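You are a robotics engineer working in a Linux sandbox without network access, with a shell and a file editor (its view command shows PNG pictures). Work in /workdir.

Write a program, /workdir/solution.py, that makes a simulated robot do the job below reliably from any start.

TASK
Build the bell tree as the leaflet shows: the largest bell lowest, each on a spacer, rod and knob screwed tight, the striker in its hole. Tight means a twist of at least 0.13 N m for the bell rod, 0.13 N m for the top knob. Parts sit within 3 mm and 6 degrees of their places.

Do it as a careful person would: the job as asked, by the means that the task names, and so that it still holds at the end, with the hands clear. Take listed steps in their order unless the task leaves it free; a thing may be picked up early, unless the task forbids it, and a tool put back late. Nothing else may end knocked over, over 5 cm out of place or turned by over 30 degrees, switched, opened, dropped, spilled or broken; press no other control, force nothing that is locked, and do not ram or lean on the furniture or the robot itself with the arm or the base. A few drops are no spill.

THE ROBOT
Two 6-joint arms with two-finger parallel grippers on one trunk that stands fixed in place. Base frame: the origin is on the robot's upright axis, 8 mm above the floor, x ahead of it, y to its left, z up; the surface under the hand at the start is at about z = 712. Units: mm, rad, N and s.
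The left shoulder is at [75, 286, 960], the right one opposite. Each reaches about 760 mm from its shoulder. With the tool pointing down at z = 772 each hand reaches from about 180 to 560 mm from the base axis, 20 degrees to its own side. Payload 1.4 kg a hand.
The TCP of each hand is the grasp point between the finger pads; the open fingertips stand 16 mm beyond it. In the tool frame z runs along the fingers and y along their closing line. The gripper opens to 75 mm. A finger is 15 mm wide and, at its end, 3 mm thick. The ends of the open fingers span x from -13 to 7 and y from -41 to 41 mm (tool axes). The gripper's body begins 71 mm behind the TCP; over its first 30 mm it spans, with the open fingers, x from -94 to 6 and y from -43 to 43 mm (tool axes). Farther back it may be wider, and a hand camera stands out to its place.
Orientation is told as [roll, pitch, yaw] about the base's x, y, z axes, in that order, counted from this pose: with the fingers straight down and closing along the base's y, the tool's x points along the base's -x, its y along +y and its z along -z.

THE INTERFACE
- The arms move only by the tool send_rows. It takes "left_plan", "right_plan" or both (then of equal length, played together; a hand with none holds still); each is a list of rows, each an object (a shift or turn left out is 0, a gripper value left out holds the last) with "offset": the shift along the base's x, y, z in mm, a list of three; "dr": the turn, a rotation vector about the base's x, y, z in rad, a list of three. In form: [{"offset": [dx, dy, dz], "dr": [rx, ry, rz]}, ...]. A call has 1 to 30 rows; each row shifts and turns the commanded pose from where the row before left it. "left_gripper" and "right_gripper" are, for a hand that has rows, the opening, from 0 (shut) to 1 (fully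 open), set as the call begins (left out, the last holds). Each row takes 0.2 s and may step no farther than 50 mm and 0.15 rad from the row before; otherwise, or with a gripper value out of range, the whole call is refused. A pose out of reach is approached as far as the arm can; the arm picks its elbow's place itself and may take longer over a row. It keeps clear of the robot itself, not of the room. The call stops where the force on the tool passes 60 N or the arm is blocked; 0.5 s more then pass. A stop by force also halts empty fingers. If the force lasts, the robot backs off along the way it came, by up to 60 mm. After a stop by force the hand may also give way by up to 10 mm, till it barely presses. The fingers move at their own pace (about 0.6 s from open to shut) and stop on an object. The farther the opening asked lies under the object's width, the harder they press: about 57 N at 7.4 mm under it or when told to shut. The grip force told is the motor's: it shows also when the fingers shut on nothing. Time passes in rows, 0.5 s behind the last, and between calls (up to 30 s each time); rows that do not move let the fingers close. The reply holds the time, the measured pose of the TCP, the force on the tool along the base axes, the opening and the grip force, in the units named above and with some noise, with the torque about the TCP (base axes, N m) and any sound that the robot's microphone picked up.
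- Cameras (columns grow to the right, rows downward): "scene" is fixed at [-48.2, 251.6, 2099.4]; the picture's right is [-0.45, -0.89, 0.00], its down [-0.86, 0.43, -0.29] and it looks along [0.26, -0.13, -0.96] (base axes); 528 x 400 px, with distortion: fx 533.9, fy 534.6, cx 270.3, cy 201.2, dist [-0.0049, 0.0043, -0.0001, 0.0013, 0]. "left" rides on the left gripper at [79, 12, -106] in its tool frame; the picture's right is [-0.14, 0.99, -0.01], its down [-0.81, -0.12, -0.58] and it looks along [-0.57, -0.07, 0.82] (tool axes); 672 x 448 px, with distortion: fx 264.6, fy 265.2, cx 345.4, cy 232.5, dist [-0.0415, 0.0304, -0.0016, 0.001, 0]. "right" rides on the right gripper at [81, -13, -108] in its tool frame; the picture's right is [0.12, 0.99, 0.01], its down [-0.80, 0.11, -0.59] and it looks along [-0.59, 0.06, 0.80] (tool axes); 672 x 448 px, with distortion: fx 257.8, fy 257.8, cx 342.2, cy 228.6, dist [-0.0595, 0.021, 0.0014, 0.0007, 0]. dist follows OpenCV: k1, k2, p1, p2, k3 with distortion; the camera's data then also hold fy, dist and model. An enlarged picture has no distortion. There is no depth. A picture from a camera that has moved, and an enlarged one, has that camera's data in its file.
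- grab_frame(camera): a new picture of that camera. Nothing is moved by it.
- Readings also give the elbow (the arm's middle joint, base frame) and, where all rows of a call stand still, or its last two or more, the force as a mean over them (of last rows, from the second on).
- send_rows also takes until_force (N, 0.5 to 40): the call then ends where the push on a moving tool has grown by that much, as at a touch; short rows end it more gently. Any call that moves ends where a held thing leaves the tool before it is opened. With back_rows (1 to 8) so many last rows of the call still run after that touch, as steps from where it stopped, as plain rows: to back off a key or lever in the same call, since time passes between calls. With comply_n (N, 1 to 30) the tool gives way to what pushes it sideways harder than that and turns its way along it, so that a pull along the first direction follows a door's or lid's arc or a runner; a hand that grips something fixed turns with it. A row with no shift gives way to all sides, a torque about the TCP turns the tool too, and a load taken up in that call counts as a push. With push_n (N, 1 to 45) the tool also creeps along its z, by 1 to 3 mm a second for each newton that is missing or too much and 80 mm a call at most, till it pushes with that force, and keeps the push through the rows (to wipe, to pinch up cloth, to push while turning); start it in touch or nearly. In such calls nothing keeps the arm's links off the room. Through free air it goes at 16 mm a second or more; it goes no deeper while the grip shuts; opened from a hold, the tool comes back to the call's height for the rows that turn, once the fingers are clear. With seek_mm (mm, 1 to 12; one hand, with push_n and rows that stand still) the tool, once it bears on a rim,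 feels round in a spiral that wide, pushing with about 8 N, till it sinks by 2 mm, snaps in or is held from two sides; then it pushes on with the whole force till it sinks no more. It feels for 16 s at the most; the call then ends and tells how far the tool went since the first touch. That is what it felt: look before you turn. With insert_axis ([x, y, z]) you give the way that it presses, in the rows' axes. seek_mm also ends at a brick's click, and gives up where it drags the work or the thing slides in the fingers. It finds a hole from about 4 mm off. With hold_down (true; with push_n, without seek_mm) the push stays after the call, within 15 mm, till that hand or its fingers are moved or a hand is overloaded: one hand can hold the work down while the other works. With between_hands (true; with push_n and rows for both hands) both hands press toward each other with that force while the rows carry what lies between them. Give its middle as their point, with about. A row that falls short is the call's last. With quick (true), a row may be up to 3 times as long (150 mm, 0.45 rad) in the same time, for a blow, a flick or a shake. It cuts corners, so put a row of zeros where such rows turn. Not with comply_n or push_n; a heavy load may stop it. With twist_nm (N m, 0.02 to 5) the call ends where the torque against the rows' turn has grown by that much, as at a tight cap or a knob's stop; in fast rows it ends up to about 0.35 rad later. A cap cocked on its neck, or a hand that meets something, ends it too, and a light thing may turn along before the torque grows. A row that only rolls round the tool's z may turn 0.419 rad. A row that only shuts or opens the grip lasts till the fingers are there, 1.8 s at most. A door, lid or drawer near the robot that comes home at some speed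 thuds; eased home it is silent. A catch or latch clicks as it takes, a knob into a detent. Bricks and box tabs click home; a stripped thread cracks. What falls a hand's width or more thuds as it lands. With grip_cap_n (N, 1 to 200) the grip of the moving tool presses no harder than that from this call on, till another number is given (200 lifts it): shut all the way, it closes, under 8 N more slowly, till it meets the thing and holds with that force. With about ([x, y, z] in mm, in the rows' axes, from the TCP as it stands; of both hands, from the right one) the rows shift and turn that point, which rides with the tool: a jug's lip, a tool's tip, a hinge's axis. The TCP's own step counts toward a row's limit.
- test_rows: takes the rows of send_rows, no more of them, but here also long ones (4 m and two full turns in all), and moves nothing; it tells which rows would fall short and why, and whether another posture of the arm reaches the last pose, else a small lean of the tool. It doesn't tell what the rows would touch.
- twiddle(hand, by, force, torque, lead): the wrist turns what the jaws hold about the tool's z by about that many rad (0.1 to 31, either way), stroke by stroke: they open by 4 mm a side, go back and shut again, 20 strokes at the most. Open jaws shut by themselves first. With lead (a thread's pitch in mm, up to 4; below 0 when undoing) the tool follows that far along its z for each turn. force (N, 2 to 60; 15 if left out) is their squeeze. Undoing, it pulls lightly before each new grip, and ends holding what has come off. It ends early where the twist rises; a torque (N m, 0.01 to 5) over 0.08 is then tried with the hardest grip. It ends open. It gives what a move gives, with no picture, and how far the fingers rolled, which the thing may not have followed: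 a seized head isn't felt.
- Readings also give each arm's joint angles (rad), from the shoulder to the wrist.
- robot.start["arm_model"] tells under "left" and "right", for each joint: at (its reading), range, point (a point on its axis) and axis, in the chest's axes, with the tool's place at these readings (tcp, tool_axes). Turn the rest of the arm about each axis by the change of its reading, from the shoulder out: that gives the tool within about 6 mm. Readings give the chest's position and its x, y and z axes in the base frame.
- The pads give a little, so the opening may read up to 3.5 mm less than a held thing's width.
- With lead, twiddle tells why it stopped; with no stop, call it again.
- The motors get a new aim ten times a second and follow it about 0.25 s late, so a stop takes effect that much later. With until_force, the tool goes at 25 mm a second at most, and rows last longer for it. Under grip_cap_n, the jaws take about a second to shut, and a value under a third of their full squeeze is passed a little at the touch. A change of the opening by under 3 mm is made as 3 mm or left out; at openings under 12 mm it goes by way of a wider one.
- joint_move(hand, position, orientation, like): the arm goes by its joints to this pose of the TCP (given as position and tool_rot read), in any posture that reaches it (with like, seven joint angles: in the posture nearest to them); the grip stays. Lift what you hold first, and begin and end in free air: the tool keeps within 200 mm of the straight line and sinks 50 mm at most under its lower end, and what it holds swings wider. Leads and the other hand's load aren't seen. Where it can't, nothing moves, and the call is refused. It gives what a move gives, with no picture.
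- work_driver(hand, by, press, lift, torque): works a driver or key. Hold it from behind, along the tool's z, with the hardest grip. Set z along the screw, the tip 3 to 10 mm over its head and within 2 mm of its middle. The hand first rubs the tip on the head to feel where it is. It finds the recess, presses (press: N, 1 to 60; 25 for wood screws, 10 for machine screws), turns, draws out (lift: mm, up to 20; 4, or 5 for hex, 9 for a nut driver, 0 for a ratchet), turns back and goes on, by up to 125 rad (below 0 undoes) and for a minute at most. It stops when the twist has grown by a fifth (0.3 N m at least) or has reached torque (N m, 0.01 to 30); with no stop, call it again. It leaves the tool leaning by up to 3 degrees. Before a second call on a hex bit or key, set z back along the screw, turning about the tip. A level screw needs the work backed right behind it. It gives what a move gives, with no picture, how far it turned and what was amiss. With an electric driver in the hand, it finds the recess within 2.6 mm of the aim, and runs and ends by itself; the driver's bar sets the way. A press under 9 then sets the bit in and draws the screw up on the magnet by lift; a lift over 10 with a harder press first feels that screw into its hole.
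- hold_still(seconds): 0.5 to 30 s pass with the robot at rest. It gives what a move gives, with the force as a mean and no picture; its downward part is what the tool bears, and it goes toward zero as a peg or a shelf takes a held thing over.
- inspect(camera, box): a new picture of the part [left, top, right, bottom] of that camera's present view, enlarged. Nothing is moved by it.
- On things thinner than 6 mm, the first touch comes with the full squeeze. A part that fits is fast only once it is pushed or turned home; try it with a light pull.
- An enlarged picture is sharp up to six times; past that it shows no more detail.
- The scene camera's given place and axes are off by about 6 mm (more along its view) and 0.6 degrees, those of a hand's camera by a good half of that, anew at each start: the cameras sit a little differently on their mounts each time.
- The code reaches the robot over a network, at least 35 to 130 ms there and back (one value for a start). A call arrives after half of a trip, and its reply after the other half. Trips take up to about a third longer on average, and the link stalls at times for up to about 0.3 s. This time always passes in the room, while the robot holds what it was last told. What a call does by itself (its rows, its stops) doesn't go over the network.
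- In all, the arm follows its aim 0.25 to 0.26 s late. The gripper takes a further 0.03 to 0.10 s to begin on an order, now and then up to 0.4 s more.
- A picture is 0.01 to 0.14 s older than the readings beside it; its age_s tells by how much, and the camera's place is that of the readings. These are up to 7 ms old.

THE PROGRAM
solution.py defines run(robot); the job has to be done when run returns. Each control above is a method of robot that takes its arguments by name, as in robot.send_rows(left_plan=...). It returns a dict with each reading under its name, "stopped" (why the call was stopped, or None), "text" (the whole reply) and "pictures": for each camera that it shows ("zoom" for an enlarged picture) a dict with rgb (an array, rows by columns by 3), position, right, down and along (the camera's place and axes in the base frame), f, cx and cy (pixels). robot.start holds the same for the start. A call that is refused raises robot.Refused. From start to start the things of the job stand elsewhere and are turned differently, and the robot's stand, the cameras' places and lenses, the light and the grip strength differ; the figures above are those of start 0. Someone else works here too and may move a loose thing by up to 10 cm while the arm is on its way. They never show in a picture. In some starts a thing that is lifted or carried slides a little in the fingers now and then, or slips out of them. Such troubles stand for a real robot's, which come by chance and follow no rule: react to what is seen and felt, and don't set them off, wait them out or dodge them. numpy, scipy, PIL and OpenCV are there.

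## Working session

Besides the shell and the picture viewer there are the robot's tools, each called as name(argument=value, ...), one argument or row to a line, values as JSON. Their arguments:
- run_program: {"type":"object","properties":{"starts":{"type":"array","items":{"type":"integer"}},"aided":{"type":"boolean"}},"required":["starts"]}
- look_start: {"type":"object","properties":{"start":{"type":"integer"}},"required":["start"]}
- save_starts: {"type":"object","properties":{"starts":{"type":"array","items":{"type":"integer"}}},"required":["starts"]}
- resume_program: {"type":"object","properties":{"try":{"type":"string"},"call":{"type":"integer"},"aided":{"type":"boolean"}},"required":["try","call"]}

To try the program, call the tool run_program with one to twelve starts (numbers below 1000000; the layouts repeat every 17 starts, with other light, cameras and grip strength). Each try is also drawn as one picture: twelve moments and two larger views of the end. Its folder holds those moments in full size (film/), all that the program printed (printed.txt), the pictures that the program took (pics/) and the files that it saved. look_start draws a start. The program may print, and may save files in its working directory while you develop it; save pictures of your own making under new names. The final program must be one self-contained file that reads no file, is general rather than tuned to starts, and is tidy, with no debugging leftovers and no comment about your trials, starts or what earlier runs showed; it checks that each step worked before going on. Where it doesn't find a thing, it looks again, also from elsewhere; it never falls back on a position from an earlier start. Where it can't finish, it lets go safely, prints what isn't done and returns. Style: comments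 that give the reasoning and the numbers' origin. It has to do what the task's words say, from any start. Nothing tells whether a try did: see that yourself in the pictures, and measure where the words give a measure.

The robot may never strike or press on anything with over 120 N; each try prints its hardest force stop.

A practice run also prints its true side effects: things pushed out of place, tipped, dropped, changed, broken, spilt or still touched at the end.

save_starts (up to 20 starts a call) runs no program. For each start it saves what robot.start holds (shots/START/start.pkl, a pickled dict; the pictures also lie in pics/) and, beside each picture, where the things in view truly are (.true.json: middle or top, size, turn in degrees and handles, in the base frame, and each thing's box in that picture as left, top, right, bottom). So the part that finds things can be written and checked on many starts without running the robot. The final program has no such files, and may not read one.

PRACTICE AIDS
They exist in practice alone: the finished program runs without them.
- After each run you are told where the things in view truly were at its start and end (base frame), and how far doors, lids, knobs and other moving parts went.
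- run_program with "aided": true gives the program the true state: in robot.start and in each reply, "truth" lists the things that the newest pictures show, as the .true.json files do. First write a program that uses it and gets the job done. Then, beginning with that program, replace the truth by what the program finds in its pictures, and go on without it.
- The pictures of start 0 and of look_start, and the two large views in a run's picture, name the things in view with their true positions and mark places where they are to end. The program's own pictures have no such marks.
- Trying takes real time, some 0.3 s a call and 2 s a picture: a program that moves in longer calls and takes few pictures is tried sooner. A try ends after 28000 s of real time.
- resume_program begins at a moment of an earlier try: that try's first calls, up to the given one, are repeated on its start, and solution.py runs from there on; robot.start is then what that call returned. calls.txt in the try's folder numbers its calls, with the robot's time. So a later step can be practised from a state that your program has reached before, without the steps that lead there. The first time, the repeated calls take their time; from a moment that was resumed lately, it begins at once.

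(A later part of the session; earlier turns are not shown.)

```bash
cd /workdir && ls && wc -l src/*.py dev/*.py && cat src/a_geom.py src/b_view.py
```

```text
__pycache__
core.py
dev
lib0.py
my
pics
runs
shots
solution.py
src
start0
tools
  156 src/a_geom.py
   78 src/b_view.py
  207 src/c_calib.py
  297 src/d_shape.py
  158 src/e_survey.py
  234 src/f_arm.py
  214 src/g_find.py
   35 dev/common.py
    7 dev/e1.py
   11 dev/e2.py
 1397 total
import functools
import itertools

import cv2
import numpy as np
from scipy import ndimage, sparse
from scipy.optimize import least_squares
from scipy.spatial.distance import cdist
from scipy.spatial.transform import Rotation

UP = np.array([0.0, 0.0, 1.0])
HANDS = ("left", "right")


class Trouble(Exception):
    """A step did not work; the text tells what was seen or felt."""


# ------------------------------------------------------------------ geometry
# Poses are 4 x 4 matrices, lengths mm, angles rad.

def unit(v):
    v = np.asarray(v, float)
    return v / np.maximum(np.linalg.norm(v, axis=-1, keepdims=True), 1e-12)


def norm(v):
    return np.linalg.norm(v, axis=-1)


def angle(a, b):
    return np.arccos(np.clip(np.sum(unit(a) * unit(b), axis=-1), -1, 1))


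def turn(vector):
    return Rotation.from_rotvec(vector).as_matrix()


def turn_vector(matrix):
    return Rotation.from_matrix(matrix).as_rotvec()


def turn_onto(a, b):
    """The least turn that takes direction a to direction b."""
    return turn(unit(np.cross(a, b) + [1e-9, 0, 0]) * angle(a, b))


def pose(rotation=np.eye(3), place=(0, 0, 0)):
    shape = np.broadcast_shapes(np.shape(rotation)[:-2], np.shape(place)[:-1])
    result = np.zeros(shape + (4, 4))
    result[..., :3, :3], result[..., :3, 3], result[..., 3, 3] = rotation, place, 1
    return result


def shifted(frame, by):
    return pose(place=by) @ frame


def turned(frame, vector, about):
    rotation = turn(vector)
    return pose(rotation, about - rotation @ about) @ frame


def apply(frame, points):
    points = np.asarray(points, float)
    if points.ndim == 1:
        return frame[..., :3, :3] @ points + frame[..., :3, 3]
    return points @ np.swapaxes(frame[..., :3, :3], -1, -2) + frame[..., None, :3, 3]


def straight(start, end, step, step_angle=0.1):
    """Poses on the straight way from start (left out) to end."""
    shift = end[:3, 3] - start[:3, 3]
    spin = turn_vector(end[:3, :3] @ start[:3, :3].T)
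    count = int(max(1, np.ceil(norm(shift) / step), np.ceil(norm(spin) / step_angle)))
    share = np.arange(1, count + 1)[:, None] / count
    return pose(turn(share * spin) @ start[:3, :3], start[:3, 3] + share * shift)


inverse = np.linalg.inv


# ---------------------------------------------------------------- kinematics
# Link lengths and joint ranges are those of robot.start["arm_model"]. The six angles here are: swing about the
# upright, shoulder, elbow, wrist pitch, wrist side tilt (0 in the middle) and roll.

ARM_FOOT = {"left": np.array([60.0, 300.0, 960.0]), "right": np.array([60.0, -300.0, 960.0])}
SHOULDER_OUT, UPPER_ARM, FOREARM, ELBOW_CRANK, WRIST_LINK = 20.0, 264.0, 252.25, 0.2402, 74.0
WRIST_TO_TCP = np.array([44.0, 0.0, 166.3])
JOINT_RANGE = np.array([[-2.5, -1.53, 0.45, -1.535, -1.3, -2.059], [2.5, 2.05, 3.05, 1.535, 1.3, 2.059]])


def forward(hand, q):
    """Tool pose, and each joint's point and axis, for joint angles q[..., 6]."""
    q = np.asarray(q, float)
    zero = np.zeros_like(q[..., 0])
    out = np.stack([np.cos(q[..., 0]), np.sin(q[..., 0]), zero], -1)
    side = np.cross(UP, out)

    def leaning(by):
        return np.sin(by)[..., None] * out + np.cos(by)[..., None] * UP

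    shoulder = ARM_FOOT[hand] + SHOULDER_OUT * out
    elbow = shoulder + UPPER_ARM * leaning(q[..., 1])
    pitch = elbow + FOREARM * leaning(q[..., 1] + q[..., 2] - ELBOW_CRANK)
    link = leaning(q[..., 1] + q[..., 2] + q[..., 3])
    wrist = pitch + WRIST_LINK * link
    across = np.cross(side, link)
    tilt, roll = q[..., 4, None], q[..., 5, None]
    z = np.cos(tilt) * link - np.sin(tilt) * side
    x = np.cos(roll) * across + np.sin(roll) * np.cross(z, across)
    rotation = np.stack([x, np.cross(z, x), z], -1)
    points = np.stack([shoulder - SHOULDER_OUT * out, shoulder, elbow, pitch, wrist, wrist], -2)
    axes = np.stack([0 * out + UP, side, side, side, across, z], -2)
    return pose(rotation, wrist + rotation @ WRIST_TO_TCP), points, axes


def joint_angles(hand, tool):
    """Joint angles (elbow up) for tool poses; out of reach the elbow comes out straight, which is out of range."""
    rotation = tool[..., :3, :3]
    x, z = rotation[..., 0], rotation[..., 2]
    wrist = tool[..., :3, 3] - rotation @ WRIST_TO_TCP - ARM_FOOT[hand]
    out = unit(wrist * [1, 1, 0])
    side = np.cross(UP, out)
    lean = np.arctan2(np.sum(z * out, -1), z[..., 2]) % (2 * np.pi)
    r = norm(wrist[..., :2]) - SHOULDER_OUT - WRIST_LINK * np.sin(lean)
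    h = wrist[..., 2] - WRIST_LINK * np.cos(lean)
    bend = np.arccos(np.clip((r * r + h * h - UPPER_ARM ** 2 - FOREARM ** 2) / (2 * UPPER_ARM * FOREARM), -1, 1))
    shoulder = np.arctan2(r, h) - np.arctan2(FOREARM * np.sin(bend), UPPER_ARM + FOREARM * np.cos(bend))
    across = np.cos(lean)[..., None] * out - np.sin(lean)[..., None] * UP
    return np.stack([np.arctan2(out[..., 1], out[..., 0]), shoulder, bend + ELBOW_CRANK,
                     lean - shoulder - bend - ELBOW_CRANK, -np.arcsin(np.clip(np.sum(z * side, -1), -1, 1)),
                     np.arctan2(np.sum(x * np.cross(z, across), -1), np.sum(x * across, -1))], -1)


def joint_room(q):
    """How far the joint nearest to an end of its range is from it."""
    return np.minimum(q - JOINT_RANGE[0], JOINT_RANGE[1] - q).min(-1)


# The gripper in tool axes, from the task's figures and as the other hand's camera sees it. A finger is a wedge;
# each row is z, the x of its back and its thickness there. Its front, toward the camera, is straight at x = 7.
FINGER_SECTIONS = [(16, -4, 3), (0, -20, 5), (-12, -32, 7.5), (-38, -64, 17), (-52, -96, 20), (-71, -96, 20)]
FINGER_FRONT = 7.0


def box_corners(*spans):
    return np.array(list(itertools.product(*spans)), float)


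def gripper_pieces(opening):
    """Corners of convex pieces that make up the fingers, the gripper's body and the wrist."""
    pieces = [np.vstack([box_corners((FINGER_FRONT, back), side * (opening / 2 + np.array([0, thick])), [z])
                         for z, back, thick in pair])
              for side in (-1, 1) for pair in zip(FINGER_SECTIONS, FINGER_SECTIONS[1:])]
    return pieces + [box_corners((-94, 7), (-46, 46), (-82, -58)), box_corners((-92, -13), (-31, 31), (-195, -82))]


# ------------------------------------------------------------------ pictures

class View:
    """A picture with its lens data and the pose of its camera (x right, y down, z along the view)."""

    def __init__(self, picture):
        self.rgb = np.asarray(picture["rgb"])
        self.focal = np.array([picture["f"], picture.get("fy", picture["f"])], float)
        self.centre = np.array([picture["cx"], picture["cy"]]) - 0.5      # cx and cy count from the first pixel's corner
        self.dist = np.array(picture.get("dist", np.zeros(5)), float)
        self.size = np.array(self.rgb.shape[1::-1])
        axes = np.column_stack([picture["right"], picture["down"], picture["along"]])
        self.frame = pose(Rotation.from_matrix(axes).as_matrix(), picture["position"])
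        # Filled in by the arm that took the picture:
        self.hand = self.joints = self.play = self.tool = self.opening = None
        self.white = np.ones(3)

    @property
    def place(self):
        return self.frame[:3, 3]

    def tones(self):
        """The colours with the dark ones spread out, so that black and brown parts show their edges too."""
        return 16 * np.sqrt(self.rgb.astype(np.float32) + 10)

    def noise(self):
        """The slope of the tones that the camera's grain alone seldom reaches."""
        return 0.25 + 3 * np.median(norm(np.diff(cv2.GaussianBlur(self.tones, (0, 0), 1.3)[::4], axis=1)))

    def local(self, points):
        return (np.asarray(points, float) - self.place) @ self.frame[:3, :3]

    def project(self, points):
        local = self.local(points)
        depth = np.maximum(local[..., 2], 1e-3)
        x, y = local[..., 0] / depth, local[..., 1] / depth
        # The lens polynomial only holds within the picture; far outside it must not fold points back in.
        x, y = np.clip(x, -3, 3), np.clip(y, -3, 3)
        r2 = np.minimum(x * x + y * y, 4)
        k1, k2, p1, p2, k3 = self.dist
        gain = 1 + r2 * (k1 + r2 * (k2 + r2 * k3))
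        return self.centre + self.focal * np.stack([x * gain + 2 * p1 * x * y + p2 * (r2 + 2 * x * x),
                                                    y * gain + p1 * (r2 + 2 * y * y) + 2 * p2 * x * y], -1)

    def sights(self, pixels):
        """Lines of sight in the camera's axes, scaled to depth 1."""
        matrix = np.array([[self.focal[0], 0, self.centre[0]], [0, self.focal[1], self.centre[1]], [0, 0, 1]])
        flat = cv2.undistortPointsIter(np.asarray(pixels, float).reshape(-1, 1, 2), matrix, self.dist, None, None,
                                       (cv2.TERM_CRITERIA_COUNT, 20, 0)).reshape(-1, 2)
        return np.column_stack([flat, np.ones(len(flat))])

    def rays(self, pixels):
        return unit(self.sights(pixels) @ self.frame[:3, :3].T)

    def inside(self, pixels, border=0):
        return np.all((pixels >= border) & (pixels <= self.size - 1 - border), axis=-1)

    def pixels_per_mm(self, point):
        return self.focal[0] / np.maximum(self.local(point)[..., 2], 1)


def sample(image, pixels):
    """Image values at pixels[rows, columns, 2], interpolated."""
    return cv2.remap(image, np.asarray(pixels, np.float32), None, cv2.INTER_LINEAR, borderMode=cv2.BORDER_REPLICATE)


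def nearest_to_lines(starts, directions, groups=None):
    """For each group of lines, the point nearest to them all."""
    groups = np.zeros(len(starts), int) if groups is None else groups
    across = np.eye(3) - directions[:, :, None] * directions[:, None, :]
    matrix, target = np.zeros((groups.max() + 1, 3, 3)), np.zeros((groups.max() + 1, 3, 1))
    np.add.at(matrix, groups, across)
    np.add.at(target, groups, across @ starts[:, :, None])
    return np.linalg.solve(matrix + 1e-9 * np.eye(3), target)[:, :, 0]
```

```bash
cd /workdir && cat src/c_calib.py
```

```text
# ---------------------------------------------------------- self-calibration
# The readings come from the motors. The links stand off them by an offset in each joint, by a sag under the
# hand's weight and by the play of the swing joint, and the camera sits a little off its told place. All that is
# found anew at each start, from the fingertips in the hand's own camera and from pictures of the table.

FINGER_END = np.array([6.3, 1.6, 14.8])     # middle of the last 1.5 mm of a finger as its camera sees it; y from the pad
HAND_WEIGHT_AT = np.array([-38.0, 0.0, -120.0])
SWING_PLAY = 0.0025
# Expected size of: 6 offsets, 4 sags (at a lever of 300 mm), the play, 3 turns of the camera on its bracket,
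# 2 tilts and 3 shifts of the arm's foot.
ERROR_MEAN = np.r_[np.radians([0, 0, 0, 0, 0, 0, -0.35, -0.05, -1.0, -1.8, -0.12, 0, 0, 0, 0, 0]), 0, 0, 0]
ERROR_SPREAD = np.r_[np.radians([2, 1, 1, 4, 3, 4, 0.2, 0.25, 0.6, 1.5, 0.04, 0.25, 0.25, 0.25, 1.2, 1.2]), 3, 3, 3]
JOINT_SCATTER = np.radians([0.05, 0.04, 0.05, 0.06, 0.08, 0.08])


class ArmModel:
    """Turns poses as they are read into true ones, and back."""

    def __init__(self, hand, start):
        told = start["arm_model"][hand]
        tool = pose(Rotation.from_matrix(np.transpose(told["tool_axes"])).as_matrix(),
                    np.add(told["tcp"], ARM_FOOT[hand] * UP))
        self.hand = hand
        self.told_mount = inverse(tool) @ View(start["pictures"][hand]).frame
        self.mount_shift = np.zeros(3)
        self.errors = ERROR_MEAN.copy()

    def mount(self, errors=None):
        """The camera in tool axes. It turns about the fingertips, since those were measured directly."""
        errors = self.errors if errors is None else errors
        return turned(shifted(self.told_mount, self.mount_shift), errors[11:14], FINGER_END * [1, 0, 1])

    def joint_error(self, q, play, errors=None):
        errors = self.errors if errors is None else errors
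        tool, points, axes = forward(self.hand, q)
        lever = np.cross(axes, apply(tool, HAND_WEIGHT_AT)[..., None, :] - points)[..., 2] / 300
        slack = np.multiply.outer(play, np.eye(6)[0]) + np.tanh(lever / 0.02) * [0, 0, 0, 1, 1, 1]
        return errors[:6] + lever * np.r_[0, errors[6:10], errors[9]] + slack * errors[10]

    def foot(self, errors=None):
        errors = self.errors if errors is None else errors
        return turned(pose(place=errors[16:]), np.r_[errors[14:16], 0], ARM_FOOT[self.hand])

    def true_pose(self, q, play=0.0, errors=None):
        """Where the tool is when the joints read q. play is -1 or 1 after a swing one way or the other."""
        return self.foot(errors) @ forward(self.hand, q + self.joint_error(q, play, errors))[0]

    def read_joints(self, true):
        """What the joints read when the tool truly has this pose."""
        q = joint_angles(self.hand, inverse(self.foot()) @ true)
        return q - self.joint_error(q - self.joint_error(q, 0.0), 0.0)

    def register(self, view, play):
        """Give a new picture the true poses of its camera and tool."""
        view.hand, view.play = self.hand, play
        view.joints = joint_angles(self.hand, view.frame @ inverse(self.told_mount))
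        self.correct(view)

    def correct(self, view, scatter=0.0):
        view.tool = self.true_pose(view.joints + scatter, view.play)
        view.frame = view.tool @ self.mount()

    def fit_mount(self, sightings):
        """Shift the camera so that its lines of sight meet the fingertips; gives the worst miss."""
        tips, sights = map(np.array, zip(*sightings))
        rays = unit(sights @ self.told_mount[:3, :3].T)
        place = nearest_to_lines(tips, rays)[0]
        self.mount_shift = place - self.told_mount[:3, 3]
        return norm(np.cross(tips - place, rays)).max()


def finger_end(side, opening):
    return FINGER_END * [1, side, 1] + [0, side * opening / 2, 0]


def find_finger_end(view, side):
    """Line of sight to a fingertip: the black finger rises from the picture's lower edge against a light ground."""
    expected = apply(view.tool, finger_end(side, view.opening))
    pixel, scale = view.project(expected), view.pixels_per_mm(expected)
    across = unit(view.project(expected + view.tool[:3, 1]) - pixel)
    offsets = np.stack(np.meshgrid(*map(np.arange, view.size)), -1) - pixel
    sideways, outward = offsets @ across / scale, offsets @ [across[1], -across[0]] / scale
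    window = (np.abs(sideways) < 10) & (np.abs(outward + 2) < 13)
    grey = cv2.GaussianBlur(view.rgb.astype(np.float32).mean(2), (0, 0), 0.8)
    black, ground = np.percentile(grey[window], [1, 60])
    labels, count = ndimage.label(ndimage.binary_opening(window & (grey < 0.8 * black + 0.2 * ground), iterations=3))
    if count == 0 or black > 0.6 * ground:
        return None
    core = labels == 1 + np.bincount(labels.ravel())[1:].argmax()
    finger = ndimage.binary_dilation(core, iterations=int(1.5 * scale), mask=grey < 0.5 * (black + ground))
    end = np.sort(outward[finger])[-8:].mean()
    weight = np.clip((outward[finger] - end + 1.5) * scale + 0.5, 0, 1)
    return view.sights(pixel + np.average(offsets[finger], axis=0, weights=weight))[0]


def gripper_mask(view, margin=1.5):
    """Where the camera sees its own gripper."""
    mask = np.zeros(view.size[::-1], np.uint8)
    for piece in gripper_pieces(view.opening):
        pixels = np.clip(view.project(apply(view.tool, piece)), -2e4, 2e4)
        cv2.fillConvexPoly(mask, cv2.convexHull(np.round(pixels).astype(np.int32)), 1)
    reach = int(round(margin * view.pixels_per_mm(view.tool[:3, 3])))
    return cv2.dilate(mask, cv2.getStructuringElement(cv2.MORPH_ELLIPSE, (2 * reach + 1,) * 2)) > 0


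def feature_tracks(views):
    """Spots that are seen in several pictures: arrays of picture number, spot number and line of sight."""
    sift = cv2.SIFT_create(600, contrastThreshold=0.015, enable_precise_upscale=True)
    sights, looks = [], []
    for view in views:
        free = (~gripper_mask(view, 8)).astype(np.uint8)
        spots, look = sift.detectAndCompute(cv2.cvtColor(view.rgb, cv2.COLOR_RGB2GRAY), free)
        sights.append(view.sights([spot.pt for spot in spots]) if spots else np.zeros((0, 3)))
        looks.append(np.sqrt(look / look.sum(1, keepdims=True)) if spots else np.zeros((0, 128)))
    first = np.cumsum([0] + [len(s) for s in sights])
    links = []
    for i, j in itertools.combinations([k for k in range(len(views)) if len(sights[k]) > 20], 2):
        unlike = 1 - looks[i] @ looks[j].T
        partner, two = unlike.argmin(1), np.partition(unlike, 1, axis=1)
        mine = np.nonzero((unlike.argmin(0)[partner] == np.arange(len(partner))) & (two[:, 0] < 0.55 * two[:, 1]))[0]
        if len(mine) < 18:
            continue
        _, fits = cv2.findEssentialMat(sights[i][mine, :2], sights[j][partner[mine], :2], np.eye(3),
                                       cv2.USAC_MAGSAC, 0.999, 1 / views[i].focal[0])
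        if fits is not None and np.count_nonzero(fits) >= 16:
            links += [(two[k, 0], first[i] + k, first[j] + partner[k]) for k in mine[fits.ravel() > 0]]
    # Join the best links first, and never two spots of one picture: the leaflet repeats its drawings.
    picture = np.repeat(np.arange(len(views)), np.diff(first))
    groups = [{int(p): k} for k, p in enumerate(picture)]
    for _, a, b in sorted(links):
        if not groups[a].keys() & groups[b].keys():
            joined = {**groups[a], **groups[b]}
            for k in joined.values():
                groups[k] = joined
    keep = np.array([len(group) >= 4 for group in groups], bool)
    if keep.sum() < 300:
        raise Trouble("the pictures share too few spots to calibrate the arms")
    spot = np.unique(np.array([min(group.values()) for group in groups])[keep], return_inverse=True)[1]
    return picture[keep], spot, np.vstack(sights)[keep]


def calibrate(models, views):
    """Bundle adjustment of both arms' errors; gives the spots' places, and as columns the changes of the errors
    that the pictures leave open."""
    picture, spot, sight = feature_tracks(views)
    count, size = len(views), len(ERROR_MEAN)
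    joints, play = np.array([v.joints for v in views]), np.array([v.play for v in views])
    side = np.array([HANDS.index(v.hand) for v in views])
    focal = np.array([v.focal[0] for v in views])[picture]
    mean = np.r_[ERROR_MEAN, ERROR_MEAN, np.zeros(6 * count)]
    spread = np.r_[ERROR_SPREAD, ERROR_SPREAD, np.tile(JOINT_SCATTER, count)]

    def cameras(state):
        values, frames = mean + spread * state, np.zeros((count, 4, 4))
        for k, hand in enumerate(HANDS):
            own, errors = side == k, values[k * size:(k + 1) * size]
            q = joints[own] + values[2 * size:].reshape(-1, 6)[own]
            frames[own] = models[hand].true_pose(q, play[own], errors) @ models[hand].mount(errors)
        return frames

    def blocks(values, column, columns):
        return sparse.bsr_matrix((values, column, np.arange(len(column) + 1)),
                                 shape=(len(column) * values.shape[1], columns * values.shape[2])).tocsr()

    state = np.zeros(len(mean))
    frames = cameras(state)
    points = nearest_to_lines(frames[picture, :3, 3], unit((frames[picture, :3, :3] @ sight[..., None])[..., 0]), spot)
    # Misses start at some 20 pixels (4 degrees); what counts as a mismatch is narrowed down from there.
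    for tolerance in (30, 30, 20, 10, 6, 4, 3, 2, 1.5, 1, 1, 0.7, 0.7, 0.7):
        slope = np.zeros((6 * count, len(state)))
        for k in range(len(state)):
            moved = cameras(state + 1e-3 * (np.arange(len(state)) == k))
            slope[:, k] = 1e3 * np.hstack([moved[:, :3, 3] - frames[:, :3, 3], turn_vector(
                moved[:, :3, :3] @ np.swapaxes(frames[:, :3, :3], 1, 2))]).ravel()
        to_local = np.swapaxes(frames[picture, :3, :3], 1, 2)
        reach = points[spot] - frames[picture, :3, 3]
        local = (to_local @ reach[..., None])[..., 0]
        depth = np.maximum(local[:, 2:], 100)
        flat = local[:, :2] / depth
        miss = focal[:, None] * (flat - sight[:, :2])
        weight = (local[:, 2] > 100) / np.sqrt(tolerance ** 2 + 2 * norm(miss) ** 2)
        by_point = (to_local[:, :2] - flat[..., None] * to_local[:, 2:]) * (weight * focal / depth[:, 0])[:, None, None]
        by_camera = blocks(np.concatenate([-by_point, np.cross(by_point, reach[:, None])], 2), picture, count)
        stiffness = np.tile(1e-6 * np.eye(3), (len(points), 1, 1))
        np.add.at(stiffness, spot, np.swapaxes(by_point, 1, 2) @ by_point)
        give = blocks(inverse(stiffness), np.arange(len(points)), len(points))
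        by_point, pull = blocks(by_point, spot, len(points)), (miss * weight[:, None]).ravel()
        coupling = (by_camera.T @ by_point).toarray()
        reduced = (by_camera.T @ by_camera).toarray() - coupling @ (give @ coupling.T)
        gradient = by_camera.T @ pull - coupling @ (give @ (by_point.T @ pull))
        doubt = inverse(slope.T @ reduced @ slope + np.eye(len(state)))
        step = -doubt @ (slope.T @ gradient + state)
        points -= (give @ (by_point.T @ pull + coupling.T @ (slope @ step))).reshape(-1, 3)
        state += step
        frames = cameras(state)
    values = mean + spread * state
    for k, hand in enumerate(HANDS):
        models[hand].errors = values[k * size:(k + 1) * size]
    for view, scatter in zip(views, values[2 * size:].reshape(-1, 6)):
        models[view.hand].correct(view, scatter)
    good = norm(miss) < 1
    if np.bincount(side[picture[good]], minlength=2).min() < 200:
        raise Trouble("the pictures do not agree well enough to calibrate the arms")
    leeway = spread[:2 * size, None] * np.linalg.cholesky(doubt[:2 * size, :2 * size])
    return points[np.bincount(spot[good], minlength=len(points)) >= 5], leeway
```

```bash
cd /workdir && cat src/d_shape.py
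```

```text
# --------------------------------------------------------- the parts' shapes
# All parts are turned parts. Their outlines were measured in enlarged pictures; a whole set is some percent
# larger or smaller, and that scale is measured anew.

CRISP, THREAD, FLUTED = 0.05, 0.12, 0.4     # kinds of edge, by how far they stray from their circle
PLAIN, UNSEEN = 0.0, -1.0                   # a corner that shows only as an outline, and one that never shows


class Shape:
    """Rows of radius, height and kind of edge, running outward along the foot, up the side and in along the top."""

    RIM, STEP = 12.0, 0.1       # margin and cell of the table of distances

    def __init__(self, name, *outline):
        rows = np.array(outline, float)
        self.name, self.outline, self.roughness = name, rows[:, :2], rows[:, 2]
        self.radius, self.height = self.outline.max(0)
        mirrored = np.where(self.outline[:, :1] > 0, self.outline, self.outline - [self.RIM, 0])
        solid = np.zeros(np.int32((self.outline.max(0)[::-1] + 2 * self.RIM) / self.STEP), np.uint8)
        cv2.fillPoly(solid, [np.int32(np.round((mirrored + self.RIM) / self.STEP))], 1)
        self.distances = self.STEP * (cv2.distanceTransform(1 - solid, cv2.DIST_L2, 5)
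                                      - cv2.distanceTransform(solid, cv2.DIST_L2, 5))

    def distance(self, radius, height):
        row, column = (height + self.RIM) / self.STEP + 0.5, (radius + self.RIM) / self.STEP + 0.5
        i, j = np.clip(row, 0, len(self.distances) - 1), np.minimum(column, self.distances.shape[1] - 1)
        return self.distances[i.astype(int), j.astype(int)] + self.STEP * np.hypot(row - i, column - j)

    def edges(self, eye_radius, eye_height):
        """Rows of point, tangent and roughness for the creases and outlines seen from an eye on the x side."""
        step = np.roll(self.outline, -1, 0) - self.outline
        normal = unit(step)[:, ::-1] * [1, -1]
        sway = normal[:, 0] * eye_radius + 1e-9
        steady = np.sum(normal * ([0, eye_height] - self.outline), 1)     # a face shows where sway cos + steady > 0
        rows = []
        for k, ((r, h), rough) in enumerate(zip(self.outline, self.roughness)):
            if rough == UNSEEN:
                continue
            around = np.linspace(0, 2 * np.pi, int(18 * np.sqrt(r)), endpoint=False)
            below, above = (sway[i] * np.cos(around) + steady[i] > 0 for i in (k - 1, k))
            rows += [(r * np.cos(a), r * np.sin(a), h, -np.sin(a), np.cos(a), 0, max(rough, CRISP))
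                     for a in around[(below | above) if rough else (below != above)]]
            if abs(steady[k]) < abs(sway[k]) and r + step[k, 0] / 2 > 0:
                count = int(np.ceil(norm(step[k]) / 1.5))
                rough = max(CRISP, min(rough, np.roll(self.roughness, -1)[k]))
                for a in np.array([-1, 1]) * np.arccos(-steady[k] / sway[k]):
                    spread = np.array([[np.cos(a), np.sin(a), 0], UP])
                    rows += [(*(self.outline[k] + share * step[k]) @ spread, *unit(step[k]) @ spread, rough)
                             for share in (np.arange(count) + 0.5) / count]
        return np.array(rows)


def bell_shape(colour, r):
    """Skirt with a coloured band, shoulder, flat top with a coloured ring, chamfered bore."""
    return Shape(colour + " bell", (r - 2, 0, CRISP), (r, 0, CRISP), (r + 0.1, 2.8, CRISP), (r + 0.1, 8.85, CRISP),
                 (r - 2, 13.8, PLAIN), (10.96, 19, CRISP), (8.43, 19, CRISP), (5.62, 19, CRISP), (4.63, 17.8, CRISP),
                 (4.63, 15.7, CRISP), (5.62, 14.5, CRISP), (10, 14.5, PLAIN), (r - 2, 8.5, PLAIN))


BELLS = [bell_shape(colour, 29 - 2 * k) for k, colour in enumerate("red orange yellow green teal blue purple".split())]
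SPACER = Shape("spacer", (4.52, 1.03, CRISP), (5.5, 0, CRISP), (7.8, 0, CRISP), (7.8, 19.35, CRISP), (5.5, 19.35, CRISP),
               (4.52, 18.32, CRISP))
KNOB = Shape("knob", (0, 14, PLAIN), (4.2, 14, PLAIN), (4.2, 1.2, CRISP), (5.4, 0, CRISP), (12.8, 0, FLUTED),
             (12.8, 19.3, FLUTED), (11.04, 22, CRISP), (0, 22, PLAIN))
ROD = Shape("rod", (0, 0, PLAIN), (12.8, 0, FLUTED), (12.8, 19.3, FLUTED), (11.04, 22, CRISP), (3.98, 22, CRISP),
            (3.98, 191, CRISP), (3.93, 199.7, THREAD), (2.97, 201.5, CRISP), (0, 201.5, PLAIN))
STUD = Shape("stud", (0, 0, PLAIN), (3.97, 0, THREAD), (3.97, 8.7, THREAD), (2.97, 10.5, CRISP), (0, 10.5, PLAIN))
STRIKER = Shape("striker", (0, 0, PLAIN), (2.95, 0, CRISP), (2.95, 85, CRISP), (6, 85, CRISP), (7, 86, CRISP),
                (7, 137, CRISP), (5, 140, CRISP), (0, 140, PLAIN))
HOLDER = Shape("striker's holder", (4.5, 0, PLAIN), (12.8, 0, THREAD), (12.8, 21.8, THREAD), (4.5, 21.8, THREAD))
# The wood around the striker's hole, drawn as a flat plate of which only the inner rim shows.
HOLE = Shape("striker's hole", (3.9, 0, UNSEEN), (9, 0, UNSEEN), (9, 1, UNSEEN), (3.9, 1, CRISP))


class Thing:
    """A shape somewhere: the middle of its foot and its axis."""

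    def __init__(self, shape, foot, axis, scale):
        self.shape, self.foot, self.axis, self.scale = shape, np.array(foot, float), unit(axis), scale
        self.match = 0.0        # the share of its edges that its last pictures showed

    @property
    def radius(self):
        return self.scale * self.shape.radius

    @property
    def height(self):
        return self.scale * self.shape.height

    @property
    def middle(self):
        return self.foot + self.height / 2 * self.axis

    @property
    def top(self):
        return self.foot + self.height * self.axis

    def carried(self, frame):
        return Thing(self.shape, apply(frame, self.foot), frame[:3, :3] @ self.axis, self.scale)

    def distance(self, points):
        offset = (points - self.foot) / self.scale
        height = offset @ self.axis
        radius = np.sqrt(np.maximum(np.einsum("...i,...i", offset, offset) - height * height, 0))
        return self.scale * self.shape.distance(radius, height)

    def edges(self, view, others=()):
        """Points on the edges that a picture should show, with their normals in the picture and their roughness."""
        eye = (view.place - self.foot) / self.scale
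        across = unit(np.cross(self.axis, eye) + 1e-9)
        axes = np.array([np.cross(across, self.axis), across, self.axis])
        rows = self.shape.edges(*(axes @ eye)[::2])
        points, tangents = self.foot + self.scale * rows[:, :3] @ axes, rows[:, 3:6] @ axes
        pixels = view.project(points)
        normals = unit(view.project(points + 0.1 * tangents) - pixels)[:, ::-1] * [1, -1]
        toward, far = unit(view.place - points)[:, None], norm(view.place - points)[:, None]
        sight = points[:, None] + toward * np.geomspace(0.5, 70, 60)[:, None]
        shown = view.inside(pixels, 4) & (self.distance(sight).min(1) > -0.16)
        for other in others:
            shown &= other.distance(sight).min(1) > 0.6
        near_hand = view.place - toward * np.minimum(np.arange(40, 170, 2.5), far - 2)[..., None]
        shown &= ~within_gripper((near_hand - view.tool[:3, 3]) @ view.tool[:3, :3], view.opening).any(1)
        return points[shown], normals[shown], rows[shown, 6]


def within_gripper(points, opening):
    """Whether points in tool axes lie in a finger, with a little to spare, or in the gripper's body."""
    x, y, z = points[..., 0], np.abs(points[..., 1]) - opening / 2, points[..., 2]
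    levels, backs, thicknesses = np.array(FINGER_SECTIONS[::-1], float).T
    flank = (x < FINGER_FRONT + 1) & (x > np.interp(z, levels, backs) - 1) & (z < levels[-1] + 1)
    return flank & (((y > -0.2) & (y < np.interp(z, levels, thicknesses) + 1.5)) | (z < -56))


# ------------------------------------------------ fitting shapes to pictures

DIRECTIONS = 12


@functools.lru_cache(6)
def edge_map(view, factor):
    """For each of some directions, how surely an edge runs there, in a picture reduced by this factor."""
    small = cv2.GaussianBlur(cv2.resize(view.tones, None, fx=factor, fy=factor, interpolation=cv2.INTER_AREA),
                             (0, 0), 0.6)
    gx, gy = (cv2.Scharr(small, cv2.CV_32F, *order, scale=1 / 32) for order in ((1, 0), (0, 1)))
    cos2, sin2 = np.mean(gx * gx - gy * gy, 2), np.mean(2 * gx * gy, 2)
    power = np.hypot(cos2, sin2) + 1e-9
    ridge = (power / cv2.dilate(power, np.ones((3, 3)))) * power / (power + 12 * np.median(power) + 1)
    layers = [ridge * np.maximum((cos2 * np.cos(a) + sin2 * np.sin(a)) / power, 0) ** 5
              for a in 2 * np.pi * np.arange(DIRECTIONS) / DIRECTIONS]
    return np.array([cv2.GaussianBlur(cv2.dilate(np.float32(layer), np.ones((3, 3))), (0, 0), 0.7) for layer in layers])


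def search(guesses, views, middle, reach, rise, others=(), grain=0.5):
    """Shift each guess by up to reach sideways and rise up or down to where its edges suit best. Best first."""
    step = max(1.5 * grain, reach / 16)
    shifts = np.stack(np.meshgrid(*[step * np.arange(-(span // step), span // step + 1)
                                    for span in (reach, reach, rise)]), -1).reshape(-1, 3)
    slack = np.ones((2 * int(step / grain / 2 + 0.3) + 1,) * 2)
    maps = []
    for view in views:
        factor = np.clip(np.round(56 / (grain * view.pixels_per_mm(middle))), 4, 56) / 56
        layers = edge_map(view, factor)
        moves = np.int32(np.round(factor * (view.project(middle + shifts) - view.project(middle))))
        window = np.abs(moves).max()
        maps.append((factor, np.pad(layers, [(0, 0)] + [(window, window + 1)] * 2), 2 * window + 1, moves + window))
    found = []
    for guess in guesses:
        total, count = np.zeros(len(shifts)), 30       # the 30 keep a guess with few edges from winning by chance
        for view, (factor, layers, size, moves) in zip(views, maps):
            points, normals, _ = guess.edges(view, others)
            pixels = np.int32((view.project(points) + 0.5) * factor)
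            direction = np.int32(np.round(np.arctan2(normals[:, 1], normals[:, 0]) / np.pi * DIRECTIONS)) % DIRECTIONS
            score = np.zeros((size, size), np.float32)
            for (u, v), d in zip(pixels, direction):
                score += layers[d, v:v + size, u:u + size]
            total += (0.3 * score + 0.7 * cv2.dilate(score, slack))[moves[:, 1], moves[:, 0]]
            count += len(points)
        found.append(guess.carried(pose(place=shifts[total.argmax()])))
        found[-1].match = total.max() / count
    return sorted(found, key=lambda thing: -thing.match)


def edge_offsets(view, pixels, normals, reach):
    """For each pixel, how far along its normal the nearest clear edge lies, and how clear it is (0 to 1)."""
    span = int(np.ceil(2 * reach.max())) + 3
    along = np.arange(-span, span + 1)
    lines = pixels[:, None] + along[:, None] * normals[:, None]
    aside = 1.5 * normals[:, None, ::-1] * [1, -1]
    tones = np.array([sample(view.tones, lines + k * aside) for k in (-2, -1, 0, 1, 2)])
    slope = norm(ndimage.gaussian_filter1d(tones.mean(0), 1.1, axis=1, order=1, mode="nearest"))
    askew = norm(ndimage.gaussian_filter1d(tones[3:].mean(0) - tones[:2].mean(0), 1.1, axis=1)) / 4.5
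    before, here, after = slope[:, :-2], slope[:, 1:-1], slope[:, 2:]
    clear = (here >= before) * (here > after) * here ** 4 / (here ** 4 + view.noise ** 4 + (2 * askew[:, 1:-1]) ** 4)
    rows = np.arange(len(pixels))
    best = (clear * here ** 0.3 * np.exp(-0.5 * (along[1:-1] / reach[:, None]) ** 2)).argmax(1)
    before, here, after = before[rows, best], here[rows, best], after[rows, best]
    fine = np.clip(0.5 * (after - before) / (2 * here - before - after + 1e-6), -0.5, 0.5)
    return along[1:-1][best] + fine, clear[rows, best]


VIEW_SCATTER = 0.7      # mm by which a picture may be off against the next, after the calibration


def refine(thing, views, expected, spreads, others=(), pivot=None):
    """Fit a thing's edges to the pictures. spreads tell how far it may be from `expected`: sideways and in
    height (both at the pivot, a height along its axis), in tilt and in scale."""
    pivot = thing.height / 2 if pivot is None else pivot
    scatter = VIEW_SCATTER if len(views) > 1 else 1e-3
    spreads = np.r_[np.array(spreads, float)[[0, 0, 1, 2, 2, 2, 3]], [scatter] * 2 * len(views)]
    drifts, centre = np.zeros((len(views), 2)), thing.foot + pivot * thing.axis
    for k, view in enumerate(views if len(views) > 1 else ()):
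        alone = centre + search([thing], [view], centre, 3, 0, others)[0].foot - thing.foot
        drifts[k] = (view.project(alone) - view.project(centre)) / view.pixels_per_mm(centre)
    for slack in (0.8, 0.6, 0.4, 0.25, 0.15, 0.1, 0.05):
        centre = thing.foot + pivot * thing.axis
        state = np.r_[centre - expected.foot - pivot * expected.axis, np.cross(expected.axis, thing.axis),
                      thing.scale / expected.scale - 1, drifts.ravel()]
        matrix, pull, hits = np.diag(spreads ** -2.0), -state / spreads ** 2, [np.zeros(10)]
        for k, view in enumerate(views):
            points, normals, rough = thing.edges(view, others)
            if len(points) < 8:
                continue
            pixels, size = view.project(points), view.pixels_per_mm(points)
            tolerance = (slack + 1.5 * rough) * size + 0.6
            miss, clear = edge_offsets(view, pixels + drifts[k] * size[:, None], normals, tolerance)
            by_shift = np.stack([np.sum((view.project(points + 0.01 * e) - pixels) * normals, 1) / 0.01
                                 for e in np.eye(3)], 1)
            slopes = np.zeros((len(points), len(state)))
            slopes[:, :7] = np.column_stack([by_shift, np.cross(points - centre, by_shift),
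                                             np.sum((points - centre) * by_shift, 1)])
            slopes[:, 7 + 2 * k:9 + 2 * k] = normals * size[:, None]
            hits.append(clear / (1 + (miss / tolerance) ** 4))
            # Neighbouring points share their errors: a picture counts as 40 measurements at the most.
            weight = hits[-1] * min(0.3, 40 / len(points)) / (rough * size + 0.25) ** 2
            matrix += slopes.T @ (weight[:, None] * slopes)
            pull += slopes.T @ (weight * miss)
        step = np.linalg.solve(matrix, pull)
        axis, growth = turn(step[3:6]) @ thing.axis, 1 + step[6]
        thing = Thing(thing.shape, centre + step[:3] - pivot * growth * axis, axis, thing.scale * growth)
        thing.match = np.concatenate(hits).mean()
        drifts += step[7:].reshape(-1, 2)
    return thing


GOOD_MATCH = 0.55


def ring_of_axes(slope, count):
    around = 2 * np.pi * np.arange(count) / count
    return list(np.column_stack([np.sin(slope) * np.cos(around), np.sin(slope) * np.sin(around), [np.cos(slope)] * count]))


def other_ways_to_lie(shape):
    """A bell leans on the mat's edge or lies on its back; the rest lie on their sides or stand on their heads."""
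    if shape in BELLS:
        return ring_of_axes(0.2, 7) + ring_of_axes(0.4, 13) + ring_of_axes(0.6, 18) + [-UP] + ring_of_axes(2.88, 8)
    if shape is SPACER:
        return ring_of_axes(np.pi / 2, 32)[:16]
    return ring_of_axes(np.pi / 2, 32) + [-UP] if shape is KNOB else []


def identify(middle, radius, views, shapes, scale, scale_spread, others=()):
    """The shape and pose that suit the close-ups of a lump best, if any does."""
    if not views:
        return None
    # The black knob and the pale holder are much alike in their edges.
    light = np.mean([np.percentile(sample(view.rgb, view.project(middle + box_corners(*[range(-8, 9, 4)] * 3))[None]), 75)
                     / np.percentile(view.rgb, 40) for view in views])
    shapes = [shape for shape in shapes if radius - 7 < shape.radius < radius + 14
              and shape is not (KNOB if light > 0.9 else HOLDER)]
    best = None
    for axes in (lambda shape: [UP], other_ways_to_lie):
        guesses = [Thing(shape, middle - 10 * axis, axis, scale) for shape in shapes for axis in axes(shape)]
        for guess in search(guesses, views, middle, 15, 20, others)[:4]:
            thing = refine(guess, views, guess, (5, 5, 0.2, scale_spread), others, pivot=10)
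            if best is None or thing.match > best.match:
                best = thing
        if best is not None and best.match > 0.75:
            break
    return best if best is not None and best.match > GOOD_MATCH else None


def best_fit(thing, views, reach, rise, lean, pivot, others=()):
    """Search around a thing's expected pose, then refine the most promising finds."""
    centre = thing.foot + pivot * thing.axis
    # Directions are tried in steps that move its ends by about a millimetre.
    step = max(1.2 / max(pivot, thing.height - pivot, thing.radius), lean / 2.5)
    axes = [UP] + [axis for k in range(1, int(1.5 * lean / step) + 1) for axis in ring_of_axes(k * step, 6 * k)]
    axes = np.array(axes) @ turn_onto(UP, thing.axis).T
    sight = unit(centre - views[0].place)
    depths = [0] if len(views) > 1 or rise < 3 else [-rise, 0, rise]     # one picture tells the depth only by size
    guesses = [Thing(thing.shape, centre + depth * sight - pivot * axis, axis, thing.scale) for axis in axes for depth in depths]
    found = search(guesses, views, centre, reach, rise, others)[:2]
    return max((refine(guess, views, thing, (reach, rise, lean, 1e-4), others, pivot) for guess in found),
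               key=lambda fit: fit.match)
```

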